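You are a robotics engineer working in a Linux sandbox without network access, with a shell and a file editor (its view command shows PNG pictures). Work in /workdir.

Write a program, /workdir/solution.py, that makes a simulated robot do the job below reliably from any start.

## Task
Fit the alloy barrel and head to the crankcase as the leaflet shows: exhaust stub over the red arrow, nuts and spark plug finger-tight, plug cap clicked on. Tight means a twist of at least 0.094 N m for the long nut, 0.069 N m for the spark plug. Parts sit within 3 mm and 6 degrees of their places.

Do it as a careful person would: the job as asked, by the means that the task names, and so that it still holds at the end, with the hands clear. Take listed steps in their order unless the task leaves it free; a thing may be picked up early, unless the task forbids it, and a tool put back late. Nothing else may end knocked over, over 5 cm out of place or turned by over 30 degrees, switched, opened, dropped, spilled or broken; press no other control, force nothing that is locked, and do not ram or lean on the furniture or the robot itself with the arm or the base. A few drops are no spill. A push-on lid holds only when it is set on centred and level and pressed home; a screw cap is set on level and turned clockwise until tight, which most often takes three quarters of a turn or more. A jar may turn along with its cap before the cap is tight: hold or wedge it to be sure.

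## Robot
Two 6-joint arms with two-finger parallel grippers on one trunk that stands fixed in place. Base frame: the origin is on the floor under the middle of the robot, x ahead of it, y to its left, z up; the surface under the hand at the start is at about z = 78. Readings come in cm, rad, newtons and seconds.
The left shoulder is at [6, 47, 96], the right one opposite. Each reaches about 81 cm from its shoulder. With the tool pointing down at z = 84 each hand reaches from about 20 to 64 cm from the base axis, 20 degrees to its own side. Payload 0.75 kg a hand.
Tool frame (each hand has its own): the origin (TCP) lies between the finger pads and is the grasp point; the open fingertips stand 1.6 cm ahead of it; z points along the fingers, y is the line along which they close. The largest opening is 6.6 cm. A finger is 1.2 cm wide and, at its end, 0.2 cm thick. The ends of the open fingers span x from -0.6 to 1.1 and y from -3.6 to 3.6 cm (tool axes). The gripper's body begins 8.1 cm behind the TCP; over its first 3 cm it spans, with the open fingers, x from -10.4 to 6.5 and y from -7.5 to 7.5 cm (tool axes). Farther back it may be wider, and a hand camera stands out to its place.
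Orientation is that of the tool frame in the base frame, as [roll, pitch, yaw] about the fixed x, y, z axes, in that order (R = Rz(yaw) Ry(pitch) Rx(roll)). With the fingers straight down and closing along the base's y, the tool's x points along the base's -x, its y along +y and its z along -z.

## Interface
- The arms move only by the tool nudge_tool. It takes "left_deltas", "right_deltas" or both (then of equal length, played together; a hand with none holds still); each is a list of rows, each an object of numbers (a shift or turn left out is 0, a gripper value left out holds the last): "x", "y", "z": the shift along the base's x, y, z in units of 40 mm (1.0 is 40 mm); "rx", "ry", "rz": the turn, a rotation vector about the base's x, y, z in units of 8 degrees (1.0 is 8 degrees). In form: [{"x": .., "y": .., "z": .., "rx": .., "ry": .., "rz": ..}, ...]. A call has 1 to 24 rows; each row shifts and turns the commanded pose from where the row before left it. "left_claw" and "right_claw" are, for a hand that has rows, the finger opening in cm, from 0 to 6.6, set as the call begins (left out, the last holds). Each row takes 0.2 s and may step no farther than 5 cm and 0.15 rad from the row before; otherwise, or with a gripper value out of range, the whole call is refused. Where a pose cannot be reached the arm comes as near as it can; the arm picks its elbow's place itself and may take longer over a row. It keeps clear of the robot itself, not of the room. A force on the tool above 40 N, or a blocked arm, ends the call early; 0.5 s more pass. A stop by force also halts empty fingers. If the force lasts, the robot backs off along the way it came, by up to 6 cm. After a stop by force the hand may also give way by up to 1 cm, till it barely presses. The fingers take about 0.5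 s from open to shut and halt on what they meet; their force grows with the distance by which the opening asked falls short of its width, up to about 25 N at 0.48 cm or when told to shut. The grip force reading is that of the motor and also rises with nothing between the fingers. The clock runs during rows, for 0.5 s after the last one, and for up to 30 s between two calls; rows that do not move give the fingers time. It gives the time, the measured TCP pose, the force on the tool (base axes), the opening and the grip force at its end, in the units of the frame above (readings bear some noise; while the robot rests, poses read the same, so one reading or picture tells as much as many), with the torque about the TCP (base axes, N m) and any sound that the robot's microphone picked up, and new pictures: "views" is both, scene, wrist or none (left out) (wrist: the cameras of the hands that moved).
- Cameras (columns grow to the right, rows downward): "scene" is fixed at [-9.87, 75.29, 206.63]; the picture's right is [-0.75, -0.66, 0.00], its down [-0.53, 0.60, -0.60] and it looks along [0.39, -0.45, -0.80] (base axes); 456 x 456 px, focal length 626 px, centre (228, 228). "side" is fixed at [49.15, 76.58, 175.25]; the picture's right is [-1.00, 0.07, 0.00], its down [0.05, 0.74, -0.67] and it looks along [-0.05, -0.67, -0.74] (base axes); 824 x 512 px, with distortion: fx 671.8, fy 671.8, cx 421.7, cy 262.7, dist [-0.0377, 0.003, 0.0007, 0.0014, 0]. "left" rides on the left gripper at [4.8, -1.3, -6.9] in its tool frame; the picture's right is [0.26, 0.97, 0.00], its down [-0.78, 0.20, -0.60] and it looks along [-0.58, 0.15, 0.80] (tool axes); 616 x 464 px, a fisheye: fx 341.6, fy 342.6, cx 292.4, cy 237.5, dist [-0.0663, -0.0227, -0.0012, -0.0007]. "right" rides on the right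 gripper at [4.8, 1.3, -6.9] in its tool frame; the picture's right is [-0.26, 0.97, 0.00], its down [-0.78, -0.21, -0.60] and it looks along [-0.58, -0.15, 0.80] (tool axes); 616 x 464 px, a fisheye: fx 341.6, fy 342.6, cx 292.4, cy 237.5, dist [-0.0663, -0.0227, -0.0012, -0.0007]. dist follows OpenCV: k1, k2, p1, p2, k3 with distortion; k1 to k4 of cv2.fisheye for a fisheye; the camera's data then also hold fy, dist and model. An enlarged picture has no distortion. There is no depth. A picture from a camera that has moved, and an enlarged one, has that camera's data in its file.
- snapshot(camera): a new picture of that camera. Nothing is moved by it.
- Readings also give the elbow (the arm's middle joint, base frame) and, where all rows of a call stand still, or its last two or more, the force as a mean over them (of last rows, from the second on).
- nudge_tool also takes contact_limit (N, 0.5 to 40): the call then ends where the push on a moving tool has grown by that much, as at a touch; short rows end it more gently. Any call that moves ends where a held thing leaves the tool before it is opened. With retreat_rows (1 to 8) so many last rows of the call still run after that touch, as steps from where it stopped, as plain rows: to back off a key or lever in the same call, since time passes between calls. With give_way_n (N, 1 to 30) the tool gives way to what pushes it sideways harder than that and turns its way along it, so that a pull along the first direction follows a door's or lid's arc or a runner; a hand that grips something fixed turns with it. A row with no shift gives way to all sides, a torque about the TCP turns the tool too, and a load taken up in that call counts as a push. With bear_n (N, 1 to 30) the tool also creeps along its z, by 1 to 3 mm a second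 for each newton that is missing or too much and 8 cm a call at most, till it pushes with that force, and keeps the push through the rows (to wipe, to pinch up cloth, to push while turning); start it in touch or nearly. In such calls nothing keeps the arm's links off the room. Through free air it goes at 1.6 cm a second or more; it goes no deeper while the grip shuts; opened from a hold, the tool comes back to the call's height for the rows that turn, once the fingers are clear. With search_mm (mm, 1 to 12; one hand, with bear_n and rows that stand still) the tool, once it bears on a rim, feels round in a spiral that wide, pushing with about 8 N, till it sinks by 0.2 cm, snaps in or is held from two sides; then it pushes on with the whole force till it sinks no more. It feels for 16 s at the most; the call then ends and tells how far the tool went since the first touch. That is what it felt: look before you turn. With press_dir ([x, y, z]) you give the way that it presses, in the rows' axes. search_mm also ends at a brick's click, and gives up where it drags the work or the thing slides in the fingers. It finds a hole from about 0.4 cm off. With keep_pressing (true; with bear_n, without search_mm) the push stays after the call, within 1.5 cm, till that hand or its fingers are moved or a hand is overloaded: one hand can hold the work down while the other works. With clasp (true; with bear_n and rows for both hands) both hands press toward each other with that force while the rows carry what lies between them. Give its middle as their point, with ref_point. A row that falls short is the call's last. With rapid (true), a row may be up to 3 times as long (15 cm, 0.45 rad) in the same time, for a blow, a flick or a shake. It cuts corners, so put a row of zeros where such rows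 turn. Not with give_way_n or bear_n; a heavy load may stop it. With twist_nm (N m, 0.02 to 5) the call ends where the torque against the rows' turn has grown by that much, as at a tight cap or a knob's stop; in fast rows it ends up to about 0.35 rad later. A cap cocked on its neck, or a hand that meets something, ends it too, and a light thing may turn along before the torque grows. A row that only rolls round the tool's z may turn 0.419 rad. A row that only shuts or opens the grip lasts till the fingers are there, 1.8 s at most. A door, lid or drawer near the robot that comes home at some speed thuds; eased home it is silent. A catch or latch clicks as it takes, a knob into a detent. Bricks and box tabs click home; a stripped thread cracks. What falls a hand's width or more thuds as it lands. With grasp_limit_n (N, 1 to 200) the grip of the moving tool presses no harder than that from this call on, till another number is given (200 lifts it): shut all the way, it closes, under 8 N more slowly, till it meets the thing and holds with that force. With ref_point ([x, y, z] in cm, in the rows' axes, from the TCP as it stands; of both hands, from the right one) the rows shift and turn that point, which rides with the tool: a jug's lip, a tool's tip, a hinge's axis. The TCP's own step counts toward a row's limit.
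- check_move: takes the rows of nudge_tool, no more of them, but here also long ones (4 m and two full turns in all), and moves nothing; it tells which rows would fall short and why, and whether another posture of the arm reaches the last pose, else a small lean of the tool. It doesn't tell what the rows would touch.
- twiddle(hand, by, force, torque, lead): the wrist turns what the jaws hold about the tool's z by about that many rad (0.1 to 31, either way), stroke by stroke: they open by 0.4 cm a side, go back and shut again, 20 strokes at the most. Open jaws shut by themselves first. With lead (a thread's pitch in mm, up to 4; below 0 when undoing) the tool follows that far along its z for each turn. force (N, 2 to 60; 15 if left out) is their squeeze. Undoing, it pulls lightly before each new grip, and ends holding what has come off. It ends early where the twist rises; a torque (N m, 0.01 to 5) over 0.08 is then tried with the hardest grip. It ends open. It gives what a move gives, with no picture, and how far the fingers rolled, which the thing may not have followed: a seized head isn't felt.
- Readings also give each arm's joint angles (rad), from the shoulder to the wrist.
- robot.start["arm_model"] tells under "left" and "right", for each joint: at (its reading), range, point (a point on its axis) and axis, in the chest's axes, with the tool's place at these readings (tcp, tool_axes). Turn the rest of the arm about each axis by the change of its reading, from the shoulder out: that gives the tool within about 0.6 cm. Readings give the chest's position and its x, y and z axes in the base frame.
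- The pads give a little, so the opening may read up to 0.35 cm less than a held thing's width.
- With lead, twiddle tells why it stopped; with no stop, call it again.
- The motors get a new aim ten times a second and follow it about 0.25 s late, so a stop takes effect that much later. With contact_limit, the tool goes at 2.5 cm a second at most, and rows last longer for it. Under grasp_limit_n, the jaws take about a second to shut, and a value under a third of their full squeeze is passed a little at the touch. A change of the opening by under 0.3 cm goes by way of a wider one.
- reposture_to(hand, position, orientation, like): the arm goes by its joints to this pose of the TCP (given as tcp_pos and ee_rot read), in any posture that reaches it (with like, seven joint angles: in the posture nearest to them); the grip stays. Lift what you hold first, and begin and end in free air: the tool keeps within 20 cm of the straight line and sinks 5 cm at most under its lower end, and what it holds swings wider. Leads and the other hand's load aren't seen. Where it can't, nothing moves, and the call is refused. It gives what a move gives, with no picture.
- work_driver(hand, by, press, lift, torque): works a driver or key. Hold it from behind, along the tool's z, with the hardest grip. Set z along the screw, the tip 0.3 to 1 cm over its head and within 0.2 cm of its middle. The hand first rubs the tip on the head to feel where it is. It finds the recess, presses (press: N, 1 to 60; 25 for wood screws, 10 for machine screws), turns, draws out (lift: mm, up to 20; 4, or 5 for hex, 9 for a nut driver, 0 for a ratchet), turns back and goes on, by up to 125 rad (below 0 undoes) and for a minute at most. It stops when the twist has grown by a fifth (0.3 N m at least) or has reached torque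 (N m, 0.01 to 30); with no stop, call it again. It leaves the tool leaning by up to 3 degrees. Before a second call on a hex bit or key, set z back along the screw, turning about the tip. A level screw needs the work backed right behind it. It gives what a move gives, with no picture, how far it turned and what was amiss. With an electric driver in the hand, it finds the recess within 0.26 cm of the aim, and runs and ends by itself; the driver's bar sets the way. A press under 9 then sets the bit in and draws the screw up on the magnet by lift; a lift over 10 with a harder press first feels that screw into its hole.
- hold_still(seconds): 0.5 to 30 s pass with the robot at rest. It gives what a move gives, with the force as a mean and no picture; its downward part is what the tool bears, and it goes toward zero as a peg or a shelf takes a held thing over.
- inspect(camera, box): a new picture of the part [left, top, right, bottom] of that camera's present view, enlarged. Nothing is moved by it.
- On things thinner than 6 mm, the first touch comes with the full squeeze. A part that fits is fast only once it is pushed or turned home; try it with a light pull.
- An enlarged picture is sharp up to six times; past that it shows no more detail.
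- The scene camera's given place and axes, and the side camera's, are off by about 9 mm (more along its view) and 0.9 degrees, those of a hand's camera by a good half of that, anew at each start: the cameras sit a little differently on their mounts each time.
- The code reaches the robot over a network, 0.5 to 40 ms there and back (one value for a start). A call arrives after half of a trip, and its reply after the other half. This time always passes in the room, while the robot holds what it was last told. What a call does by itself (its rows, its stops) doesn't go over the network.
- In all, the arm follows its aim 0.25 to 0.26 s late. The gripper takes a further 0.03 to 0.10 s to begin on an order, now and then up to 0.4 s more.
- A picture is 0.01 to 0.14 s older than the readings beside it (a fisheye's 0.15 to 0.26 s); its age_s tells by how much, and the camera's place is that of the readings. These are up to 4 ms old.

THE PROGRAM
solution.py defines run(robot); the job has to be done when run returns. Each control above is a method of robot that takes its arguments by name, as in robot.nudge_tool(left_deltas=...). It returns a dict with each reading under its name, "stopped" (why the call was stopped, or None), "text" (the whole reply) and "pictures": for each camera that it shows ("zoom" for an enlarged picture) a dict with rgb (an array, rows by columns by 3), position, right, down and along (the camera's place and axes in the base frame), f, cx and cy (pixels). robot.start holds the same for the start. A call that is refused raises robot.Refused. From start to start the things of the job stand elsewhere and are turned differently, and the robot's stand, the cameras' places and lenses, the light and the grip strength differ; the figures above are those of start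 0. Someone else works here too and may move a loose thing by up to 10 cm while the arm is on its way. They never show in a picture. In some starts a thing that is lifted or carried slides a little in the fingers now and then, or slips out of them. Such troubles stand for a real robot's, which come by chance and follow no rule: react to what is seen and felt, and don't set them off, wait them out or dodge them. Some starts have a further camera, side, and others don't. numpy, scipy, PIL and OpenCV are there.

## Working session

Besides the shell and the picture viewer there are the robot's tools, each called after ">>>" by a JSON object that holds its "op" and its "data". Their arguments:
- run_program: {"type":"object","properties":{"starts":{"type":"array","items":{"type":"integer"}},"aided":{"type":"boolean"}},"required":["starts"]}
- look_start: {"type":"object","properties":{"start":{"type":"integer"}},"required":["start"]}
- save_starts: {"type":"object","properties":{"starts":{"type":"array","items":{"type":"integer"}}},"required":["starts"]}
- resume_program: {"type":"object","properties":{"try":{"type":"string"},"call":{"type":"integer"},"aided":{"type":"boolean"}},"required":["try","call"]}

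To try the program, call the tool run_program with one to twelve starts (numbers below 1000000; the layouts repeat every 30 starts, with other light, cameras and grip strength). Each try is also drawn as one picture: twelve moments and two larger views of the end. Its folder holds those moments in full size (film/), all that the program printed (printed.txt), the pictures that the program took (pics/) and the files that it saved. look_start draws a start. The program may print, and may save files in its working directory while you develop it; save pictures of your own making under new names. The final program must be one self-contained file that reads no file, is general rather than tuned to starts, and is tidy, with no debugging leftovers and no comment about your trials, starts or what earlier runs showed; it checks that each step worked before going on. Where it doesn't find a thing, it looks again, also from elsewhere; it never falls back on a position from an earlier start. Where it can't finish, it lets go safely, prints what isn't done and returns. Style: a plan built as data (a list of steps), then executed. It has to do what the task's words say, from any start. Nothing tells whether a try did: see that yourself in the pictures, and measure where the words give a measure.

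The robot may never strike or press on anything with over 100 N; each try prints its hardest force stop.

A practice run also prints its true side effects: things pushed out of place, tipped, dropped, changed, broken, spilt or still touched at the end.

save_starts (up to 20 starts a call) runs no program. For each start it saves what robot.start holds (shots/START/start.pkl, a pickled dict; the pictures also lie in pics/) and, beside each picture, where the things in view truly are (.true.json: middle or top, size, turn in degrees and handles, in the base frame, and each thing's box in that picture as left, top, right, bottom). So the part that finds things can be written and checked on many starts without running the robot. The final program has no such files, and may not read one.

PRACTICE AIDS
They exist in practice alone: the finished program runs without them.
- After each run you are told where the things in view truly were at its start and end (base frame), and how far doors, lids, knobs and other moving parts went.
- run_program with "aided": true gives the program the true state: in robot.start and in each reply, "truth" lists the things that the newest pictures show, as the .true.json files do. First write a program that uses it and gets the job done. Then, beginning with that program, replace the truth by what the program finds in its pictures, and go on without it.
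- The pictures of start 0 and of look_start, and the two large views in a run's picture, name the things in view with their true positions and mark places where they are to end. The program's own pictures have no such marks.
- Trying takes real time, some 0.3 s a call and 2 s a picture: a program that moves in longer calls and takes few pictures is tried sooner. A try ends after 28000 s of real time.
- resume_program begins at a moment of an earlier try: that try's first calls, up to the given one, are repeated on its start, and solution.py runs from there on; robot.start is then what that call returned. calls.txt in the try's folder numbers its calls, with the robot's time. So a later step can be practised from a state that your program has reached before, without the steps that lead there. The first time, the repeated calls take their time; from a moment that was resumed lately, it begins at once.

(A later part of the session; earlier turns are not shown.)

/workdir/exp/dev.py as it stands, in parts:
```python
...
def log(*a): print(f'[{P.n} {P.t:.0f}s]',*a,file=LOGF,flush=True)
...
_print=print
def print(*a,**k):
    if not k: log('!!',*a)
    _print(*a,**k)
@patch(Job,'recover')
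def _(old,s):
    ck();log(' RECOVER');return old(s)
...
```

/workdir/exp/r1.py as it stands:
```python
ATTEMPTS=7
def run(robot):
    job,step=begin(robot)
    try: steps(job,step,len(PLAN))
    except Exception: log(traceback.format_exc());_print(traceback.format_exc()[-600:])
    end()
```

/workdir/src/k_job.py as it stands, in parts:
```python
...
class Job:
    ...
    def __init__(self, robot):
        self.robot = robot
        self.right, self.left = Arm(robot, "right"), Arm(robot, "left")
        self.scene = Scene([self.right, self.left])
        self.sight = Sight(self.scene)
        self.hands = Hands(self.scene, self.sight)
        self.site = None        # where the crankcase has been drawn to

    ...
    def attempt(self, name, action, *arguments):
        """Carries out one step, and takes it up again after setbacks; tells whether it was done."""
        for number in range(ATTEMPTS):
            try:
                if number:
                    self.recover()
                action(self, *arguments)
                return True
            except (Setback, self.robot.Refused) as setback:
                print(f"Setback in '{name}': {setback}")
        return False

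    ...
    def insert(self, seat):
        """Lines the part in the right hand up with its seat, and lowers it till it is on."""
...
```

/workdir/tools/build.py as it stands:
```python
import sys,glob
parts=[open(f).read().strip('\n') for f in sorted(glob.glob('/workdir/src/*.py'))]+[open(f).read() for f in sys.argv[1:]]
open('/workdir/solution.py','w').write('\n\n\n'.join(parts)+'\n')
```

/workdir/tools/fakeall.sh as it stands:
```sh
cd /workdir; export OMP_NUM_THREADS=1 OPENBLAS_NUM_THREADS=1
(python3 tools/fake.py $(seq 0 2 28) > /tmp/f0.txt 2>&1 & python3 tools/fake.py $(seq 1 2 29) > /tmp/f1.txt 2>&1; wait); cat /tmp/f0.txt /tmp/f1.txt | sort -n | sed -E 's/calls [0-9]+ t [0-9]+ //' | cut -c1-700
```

```bash
cd /workdir && export OMP_NUM_THREADS=1 OPENBLAS_NUM_THREADS=1 && cat src/b_arm.py; (time bash tools/fakeall.sh) 2>&1 | cut -c1-130 | tail -36
```

```text
# ---------------------------------------------------------------- the arms

UPPER_ARM, ELBOW_CRANK, FOREARM, HAND_LENGTH = 30.0, 5.955, 30.0, 19.96
LINKS = [(0, 0, 0), (0, 0, 0), (ELBOW_CRANK, 0, UPPER_ARM), (0, 0, FOREARM), (0, 0, 0),
         (0, 0, HAND_LENGTH)]
JOINT_AXES = [2, 1, 1, 2, 1, 2]
LOWEST = np.array([-2.9, -1.4, 0.5, -2.0, 0.25, -2.95])
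HIGHEST = np.array([2.9, 1.17, 2.3, 2.0, 2.14, 2.95])
PLAY = np.array([0.001, 0.009, 0.004, 0.001, 0.001, 0.001])     # by which friction holds a joint back
SAG = np.array([0, 0.015, 0.007, 0, 0.003, 0])                  # and by which the arm's weight does
WEIGHTS = np.array([0, 0, 11.5, 11.1, 0, 5.3])     # N, of the arm, as if borne at its joints
HEAVY, STALL = 13.3, 14.5           # N m under which the shoulder rises only slowly, and not at all
STIFFNESS = 5.0                     # N per cm that the tool is held back, at the least
TRUNK = 20.0                        # what the wrist keeps ahead of
FULL_OPENING = 6.6
TIP = 1.6                           # the fingertips, ahead of the tool's origin
PAD = np.array([0.32, 0, TIP])      # the middle of their ends
SPINDLE = frame(PAD, PAD + HAND_LENGTH * EZ, EX)      # the line to them from the wrist
ROW_KEYS, ROW_UNITS = ("x", "y", "z", "rx", "ry", "rz"), np.repeat([4, 8 * DEG], 3)


class Setback(Exception):
    """Something did not go as planned, and may be tried again."""


def link_poses(q):
    """The poses of the six links, from the shoulder; the last is the tool's."""
    poses, pose = [], np.eye(4)
    for angle, offset, axis in zip(q, LINKS, JOINT_AXES):
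        c, s, (x, y, z) = math.cos(angle), math.sin(angle), offset
        pose = pose @ np.array([[c, -s, 0, x], [s, c, 0, y], [0, 0, 1, z], [0, 0, 0, 1]] if axis == 2
                               else [[c, 0, s, x], [0, 1, 0, y], [-s, 0, c, z], [0, 0, 0, 1]])
        poses.append(pose)
    return poses


def joint_rates(q, point=(0, 0, 0)):
    """How a point of the tool shifts, and the tool turns, with each joint (base axes)."""
    poses = link_poses(q)
    axes = np.array([pose[:3, k] for pose, k in zip(poses, JOINT_AXES)])
    levers = apply(poses[-1], point) - np.array([pose[:3, 3] for pose in poses])
    return np.c_[np.cross(axes, levers), axes].T


def joints_for(pose):
    """The elbow-up joint angles for a tool pose given from the shoulder, or None."""
    x, y, z = pose[:3, 3] - HAND_LENGTH * pose[:3, 2]
    upper, crank = math.hypot(UPPER_ARM, ELBOW_CRANK), math.atan2(ELBOW_CRANK, UPPER_ARM)
    cosine = (x * x + y * y + z * z - upper ** 2 - FOREARM ** 2) / (2 * upper * FOREARM)
    if abs(cosine) >= 1:
        return None
    bend = math.acos(cosine)
    lean = (math.atan2(math.hypot(x, y), z)
            - math.atan2(FOREARM * math.sin(bend), upper + FOREARM * cosine))
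    q = [math.atan2(y, x), lean - crank, bend + crank]
    r = link_poses(q)[-1][:3, :3].T @ pose[:3, :3]
    return np.array(q + [math.atan2(r[1, 2], r[0, 2]), math.acos(max(-1, min(r[2, 2], 1))),
                         math.atan2(r[2, 1], -r[2, 0])])


def lens_pixels(picture, local):
    """Where points, given in a hand camera's axes, lie in its fisheye picture."""
    angle = np.arctan2(norm(local[:, :2], axis=1), local[:, 2])[:, None]
    angle = np.minimum(angle, 1.3)
    bent = angle * (1 + sum(k * angle ** (2 * i + 2) for i, k in enumerate(picture["dist"])))
    return unit(local[:, :2]) * bent * [picture["f"], picture["fy"]] + [picture["cx"], picture["cy"]]


class Arm:
    """One arm: its readings, the errors that they bear, and its plain moves."""

    def __init__(self, robot, side):
        self.robot, self.side = robot, side
        self.outward = 1 if side == "left" else -1
        self.shoulder = np.add(robot.start["chest position"],
                               robot.start["arm_model"][side]["point"][1])
        self.errors = np.zeros(15)        # joint offsets, shift of the stand, pose of the camera
        self.slack = np.zeros(6)          # where each joint's aim lies within its play
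        self.drag = 0.0                   # the upward force that is read in a free descent
        self.steady = False               # whether it has come to rest for a picture
        self.shut = False                 # whether the fingers squeeze
        self.held = self.pinch = None     # the thing in the fingers, and how it was taken
        self.grip = None                  # its pose in the tool
        self.sounds = []                  # what was heard while it moved
        self.take(robot.start)
        self.aim = self.q                 # the commanded joint angles
        self.adrift = True                # whether they are only roughly known
        self.lens = robot.start["pictures"][side]
        self.mount = inv(self.tool()) @ frame(self.lens["position"], self.lens["along"],
                                              self.lens["right"])

    def take(self, reply):
        """Notes the readings of a reply; the tool's place refines the coarse joint angles."""
        def reading(name):
            return np.array(reply[f"{self.side}_{name}"], float)
        q = np.delete(reading("joint angles"), 2) * np.where(np.equal(JOINT_AXES, 2), -self.outward, 1)
        roll, pitch, yaw = reading("ee_rot")
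        tool = link_poses(q)[-1]
        miss = np.r_[reading("tcp_pos") - self.shoulder - tool[:3, 3],
                     turn_of(turn(EZ * yaw) @ turn(EY * pitch) @ turn(EX * roll) @ inv(tool))]
        weights = np.array([0.07, 0.07, 0.07, 1, 1, 1])
        rates = joint_rates(q) * weights[:, None]
        self.q = q + np.linalg.solve(rates.T @ rates + np.eye(6), rates.T @ (miss * weights))
        self.force = reading("mean force" if f"{self.side}_mean force" in reply else "wrist_force")
        self.torque = reading("wrist_torque")
        self.opening = float(reading("gripper_width"))
        self.sounds += [line for line in reply["text"].splitlines() if line.startswith("heard")]
        self.reply = reply

    def heard(self, sound):
        return any(sound in line for line in self.sounds)

    def stand(self):
        return shift(self.shoulder + self.errors[6:9])

    def tool(self, q=None):
        return self.stand() @ link_poses((self.q if q is None else q) + self.errors[:6])[-1]

    def eye(self):
        """The camera's pose in the tool."""
        return pose_of(self.errors[9:]) @ self.mount

    def load(self):
        """Points all over the thing in the fingers, in the tool's frame; None without one."""
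        return apply(self.grip, self.held.kind.skin) if self.held else None

    def burden(self, q):
        """The torque that the arm and its load put on the shoulder."""
        poses = link_poses(q)
        moment = WEIGHTS @ [pose[:3, 3] for pose in poses]
        if self.held:
            moment += self.held.kind.weight * apply(poses[-1] @ self.grip, self.held.kind.middle)
        return moment[:2] @ [math.cos(q[0]), math.sin(q[0])] / 100

    def rates(self, point=(0, 0, 0), q=None):
        return joint_rates((self.q if q is None else q) + self.errors[:6], point)

    def solve(self, pose, leeway=0.0):
        """The joint readings at which the tool truly has this pose, or None."""
        q = joints_for(inv(self.stand()) @ pose)
        if q is None or apply(pose, -HAND_LENGTH * EZ)[0] < TRUNK:
            return None
        q -= self.errors[:6]
        return q if (q > LOWEST - leeway).all() and (q < HIGHEST + leeway).all() else None

    def bearing(self, point):
        return math.atan2(point[1] - self.shoulder[1], point[0] - self.shoulder[0])

    def leaning(self, point, lean=0.0, roll=0.0, sway=0.0):
        """The tool's pose at a point: downward, but leaning away from the shoulder and sideways."""
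        return (shift(point) @ turn(EZ * self.bearing(point)) @ turn(EX * sway)
                @ turn(EY * (np.pi - lean)) @ turn(EZ * roll))

    def anchor(self):
        """Commands the present posture outright if the aim is not well known; only for free air."""
        if self.adrift:
            aim = self.q - SAG
            pose = shift(self.shoulder) @ link_poses(aim)[-1]
            with contextlib.suppress(self.robot.Refused):
                self.take(self.robot.reposture_to(
                    hand=self.side, position=pose[:3, 3].tolist(), like=list(self.reply[f"{self.side}_joint angles"]),
                    orientation=Rotation.from_matrix(pose[:3, :3]).as_euler("xyz").tolist()))
                self.aim, self.slack, self.adrift = aim, np.zeros(6), bool(self.reply["stopped"])

    def command(self, aims, claw=None, **options):
        """Takes the aim through these joint angles, one a row."""
        poses = [link_poses(q)[-1] for q in [self.aim, *aims]]
        steps = [np.r_[(b - a)[:3, 3], turn_of(b @ inv(a))] for a, b in zip(poses, poses[1:])]
        rows = [dict(zip(ROW_KEYS, (step / ROW_UNITS).round(6).tolist())) for step in steps]
        self.steady = False
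        if claw is not None:
            options[f"{self.side}_claw"] = float(np.clip(claw, 0, FULL_OPENING))
        for first in range(0, len(rows), 24):
            self.take(self.robot.nudge_tool(**{f"{self.side}_deltas": rows[first:first + 24]}, **options))
            self.aim = aims[:first + 24][-1]
            stop = self.reply["stopped"] or "at the end of its reach" * ("out of reach" in self.reply["text"])
            if stop:
                self.aim, self.slack, self.adrift = self.q, np.zeros(6), True
                if "torque grew" in stop:
                    return
                raise Setback(f"the {self.side} arm was {stop}")

    def send(self, goals, **options):
        """Moves through these joint angles, one a row, taking up the play of joints that turn back."""
        last, lead, aims = self.q, self.lead() - self.slack, []
        for goal in goals:
            play = PLAY * [1, max(self.burden(goal), 5) / 8.5, 1, 1, 1, 1]
            play = np.where(goal == last, np.inf, play)
            self.slack, last = np.clip(self.slack + 2 * (goal - last), -play, play), goal
            aims.append(goal + lead + self.slack)
        self.command(aims, **options)

    def stay(self, rows=1, **options):
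        self.send([self.q] * rows, **options)

    def jaws(self, opening):
        if self.shut or opening == 0 or abs(opening - self.opening) > 0.1:
            self.shut = opening == 0
            self.stay(3, claw=opening)

    def lead(self):
        return self.aim - self.q

    def ease(self, lead):
        """Takes a push off the tool, by going back to the lead that its aim had before."""
        self.command(np.linspace(self.aim, self.q + lead, 4)[1:])

    def follow(self, path, speed=18.0, **options):
        """Moves along a path of joint angles, at most this fast (cm/s), easing in and out."""
        corners = np.array([self.q] + list(path))
        dense = np.concatenate([np.linspace(a, b, int(np.abs(b - a).max() / 0.05) + 1, endpoint=False)
                                for a, b in zip(corners, corners[1:])] + [corners[-1:]])
        poses = [link_poses(q)[-1] for q in dense]
        steps = np.array([apart(a, b) for a, b in zip(poses, poses[1:])]) / [0.2 * speed, 0.118]
        turns = np.diff(dense, axis=0)
        rises = -turns[:, 1] / [0.014 * max(STALL - self.burden(q), 0.35) for q in dense[:-1]]
        gone = np.r_[0, np.cumsum(np.c_[steps, np.abs(turns) / 0.2, rises].max(axis=1) + 1e-9)]
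        for count in itertools.count(1):
            paces = np.minimum(1, 0.5 * np.minimum(np.arange(count) + 1, count - np.arange(count)))
            if paces.sum() >= gone[-1]:
                break
        marks = np.cumsum(paces) / paces.sum() * gone[-1]
        self.send(np.array([np.interp(marks, gone, joint) for joint in dense.T]).T, **options)

    def line(self, start, end, leeway=0.0):
        """The joint angles along the straight way between two poses, or None."""
        length, angle = apart(start, end)
        parts = np.linspace(0, 1, int(max(length / 1.5, angle / 0.15)) + 2)[1:]
        path = [self.solve(blend(start, end, part), leeway) for part in parts]
        if any(q is None for q in path) or np.abs(np.diff(path, axis=0)).max(initial=0) > 1:
            return None
        return path

    def straight(self, pose, speed=8.0, **options):
        path = self.line(self.tool(), pose, leeway=0.05)
        if path is None:
            raise Setback(f"the {self.side} arm cannot reach far enough")
        self.follow(path, speed, **options)

    def lift(self, by, speed=8.0):
        self.straight(shift(0, 0, by) @ self.tool(), speed)

    def hoist(self, by):
        """Raises the tool; by the elbow alone if the shoulder is heavily laden, and by the shoulder
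        alone if the arm is stretched."""
        q = self.solve(shift(0, 0, by) @ self.tool(), 0.05)
        if self.burden(self.q) > HEAVY and self.q[2] > 0.5:
            q = self.q + min(by / FOREARM, self.q[2] - 0.45) * np.array([0, 0, -1, 0, 1, 0])
        self.follow([self.q + by / 50 * np.array([0, -1, 0, 0, 1, 0]) if q is None else q], 5.0)

    def roll(self, angle, pace, twist):
        """Turns about the upright spindle, by pace (rad) a row; tells whether it met with a twist (N m)."""
        borne, lead = np.sign(angle) * self.torque[2], self.lead()
        if borne > twist + 0.04:
            return True
        spindle = link_poses(self.aim)[-1] @ SPINDLE
        self.command([joints_for(spindle @ turn(EZ * part) @ inv(SPINDLE))
                      for part in np.linspace(0, angle, int(abs(angle) / pace) + 2)[1:]],
                     twist_nm=float(np.clip(twist - borne, 0.07, twist + 0.05)), rapid=pace > 0.14)
        if not self.reply["stopped"]:
            return False
        self.ease(lead)
        return True

    def poise(self, pose, within, point=(0, 0, 0), tries=12):
        """Comes down to a pose, noting what force the joints' friction feigns, and settles there."""
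        self.straight(pose, 5.0)
        self.drag = self.force[2]
        self.settle(pose, within, point, tries)

    def sink(self, height, push=7.0):
        """Goes straight down to a height, or till something holds it up with this force (N), which
        it then takes off again. Tells how far above the height it is left. The force shows in its
        reading, or else in how far the tool falls short."""
        start, lead = self.tool(), self.lead()
        left, short, pushed = start[2, 3] - height, -0.3, 0.0
        for _ in range(30):
            if left < 0.04:
                break
            step, before = np.clip(max(min(left, 0.6), left / 3), 0.15, 1.2), left
            goal = blend(self.tool(), start, 0.5)
            goal[2, 3] = height + left - step
            self.straight(goal, 3.0)
            left = self.tool()[2, 3] - height
            short += step - (before - left)
            pushed = max(self.force[2] - self.drag, STIFFNESS * short)
            if pushed < 3 and before - left > 0.5 * step:
                lead, short = self.lead(), min(short, 0)
            elif pushed > push * (1 if before - left < 0.5 * step else 1.6):
                break
        if pushed > 3:
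            self.ease(lead)
        return left

    def settle(self, pose, within=0.06, point=(0, 0, 0), tries=12):
        """Works against the joints' friction till a point of the tool is this near to its goal.
        The last millimetres sideways are left to the wrist, whose joints stick least."""
        for attempt in range(tries):
            tool = self.tool()
            miss = np.r_[apply(pose, point) - apply(tool, point), turn_of(pose @ inv(tool))]
            rough = abs(miss[2]) > 0.1 + within + 0.03 * attempt or norm(miss[3:]) > (
                0.008 + 0.06 * within + 0.002 * attempt)
            if not rough and norm(miss[:2]) < within:
                return True
            step, rates = np.zeros(6), self.rates(point)
            if rough or norm(miss[:2]) > 0.3:
                step = np.linalg.solve(rates, miss)
            else:
                step[3:5] = np.linalg.solve(rates[:2, 3:5], miss[:2]) * 0.6
            self.follow([self.q + step * min(1, 0.15 / np.abs(step).max())], speed=8.0)
        return False

    def look(self, points, margin):
        """An enlarged picture, by this hand's camera, of some points and a margin round them;
        None if they are out of view."""
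        for _ in range(6):
            if not self.steady:
                before = self.q
                self.stay()
                self.steady = np.abs(self.q - before)[:3].max() < 0.006
        camera = self.tool() @ self.eye()
        local = apply(inv(camera), np.atleast_2d(points))
        pixels, size = lens_pixels(self.lens, local), np.array(self.lens["rgb"].shape[1::-1])
        inside = ((pixels > 0) & (pixels < size)).all(axis=1)
        if not inside.any():
            return None
        low, high = pixels[inside].min(axis=0), pixels[inside].max(axis=0)
        half = (high - low).max() / 2 + np.arctan(margin / norm(local.mean(axis=0))) * self.lens["f"]
        half = np.clip(half, 35, 190)
        middle = np.clip((low + high) / 2, half, size - half)
        box = np.r_[middle - half, middle + half].round().astype(int).tolist()
        picture = self.robot.inspect(camera=self.side, box=box)["pictures"]["zoom"]
        return View(picture, camera, [(fingers(self.opening), self.tool())])
0 ok cpu 18 (21, ['L:gasket(60,6)L30>(47,-6)^'])
1 ok cpu 20 (23, ['L:gasket(41,16)L0>(42,-1)^', 'L:gasket(55,16)L0>(42,-1)^'])
2 ok cpu 19 (20, ['L:gasket(50,11)L0>(37,-6)^'])
3 ok cpu 20 (23, ['L:gasket(41,22)L0>(42,4)^', 'L:gasket(55,21)L0>(42,4)^'])
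4 ok cpu 20 (23, ['L:gasket(41,22)L0>(42,-1)^', 'L:gasket(55,21)L0>(42,-1)^'])
5 ok cpu 23 (19, ['R:gasket(50,6)L30>(37,-11)^'])
6 ok cpu 54 (21, ['L:gasket(40,20)L0>(41,3)^', 'L:gasket(54,20)L0>(41,3)^'])
7 ok cpu 19 (19, ['L:gasket(50,11)L0>(37,-6)^'])
8 ok cpu 22 (24, ['L:gasket(41,22)L0>(42,-1)^', 'L:gasket(55,21)L0>(42,-1)^'])
9 ok cpu 23 (23, ['L:gasket(41,22)L0>(42,-1)^', 'L:gasket(55,21)L0>(42,-1)^'])
10 ok cpu 17 (20, ['R:gasket(55,6)L40>(42,-11)^'])
11 ok cpu 18 (19, ['L:gasket(50,9)L0>(37,-3)^'])
12 ok cpu 15 (19, ['R:gasket(55,6)L40>(42,-11)^'])
13 ok cpu 19 (23, ['L:gasket(41,22)L0>(42,4)^', 'L:gasket(55,21)L0>(42,4)^'])
14 ok cpu 19 (21, ['L:gasket(41,16)L0>(48,-0)FLAT', 'L:gasket(55,16)L10>(47,-3)FLAT'])
15 ok cpu 16 (23, ['L:gasket(60,6)L30>(47,-6)^'])
16 ok cpu 18 (22, ['L:gasket(41,19)L0>(42,6)^', 'L:gasket(55,18)L0>(42,6)^'])
17 ok cpu 18 (20, ['L:gasket(50,11)L0>(37,-6)^'])
18 ok cpu 21 (19, ['L:gasket(50,11)L0>(37,-6)^'])
19 ok cpu 17 (22, ['L:gasket(41,16)L0>(42,-1)^', 'L:gasket(55,16)L0>(42,-1)^'])
20 ok cpu 18 (22, ['L:gasket(41,16)L0>(42,-1)^', 'L:gasket(55,16)L0>(42,-1)^'])
21 ok cpu 22 (24, ['L:gasket(41,22)L0>(42,-1)^', 'L:gasket(55,21)L0>(42,-1)^'])
22 ok cpu 15 (17, ['R:gasket(50,6)L30>(37,-11)^'])
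23 ok cpu 22 (25, ['L:gasket(41,22)L10>(48,-2)FLAT', 'L:gasket(55,21)L10>(48,-1)FLAT'])
24 ok cpu 16 (17, [])
25 ok cpu 17 (21, ['L:gasket(60,6)L30>(46,6)^'])
26 ok cpu 16 (21, ['L:gasket(41,20)L0>(42,3)^', 'L:gasket(54,20)L0>(42,3)^'])
27 ok cpu 16 (23, ['L:gasket(46,16)L0>(47,4)^', 'L:gasket(60,16)L10>(47,-1)^'])
28 ok cpu 22 (21, ['R:gasket(55,1)L30>(42,-21)^'])
29 ok cpu 16 (19, ['L:gasket(50,11)L0>(37,-1)^'])

real	5m14.681s
user	9m49.673s
sys	0m7.130s
```

```bash
cd /workdir && python3 - <<'E'
import sys
sys.path.insert(0,'tools'); from sub import *
sub('k','''"""Carries out one step, and takes it up again after setbacks; tells whether it was done."""''','''"""Carries out one step, and takes it up again after setbacks of any kind; tells whether it was done."""''')
sub('k','except (Setback, self.robot.Refused) as setback:','except Exception as setback:')
sub('k','''        self.robot = robot
''','')
s=open('exp/dev.py').read()
s=s.replace("""    if not k: log('!!',*a)
""","""    if not k: log('!!',*a)
    e=__import__('sys').exc_info()[1]
    if e is not None and not k and not isinstance(e,(Setback,P.Refused)): log('BUG',traceback.format_exc());_print('BUG')
""")
open('exp/dev.py','w').write(s)
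E
python3 tools/build.py && python3 tools/lint.py && rm -rf keep/src_047 && cp -r src keep/src_047 && cp solution.py keep/solution_047.py && python3 tools/build.py exp/dev.py exp/r1.py; grep -n "self.robot" src/k_job.py
```

```text
unknown attrs ['Refused', 'equations', 'inspect', 'nudge_tool', 'reduceat', 'reposture_to', 'setter', 'start', 'suppress']
long lines []
```

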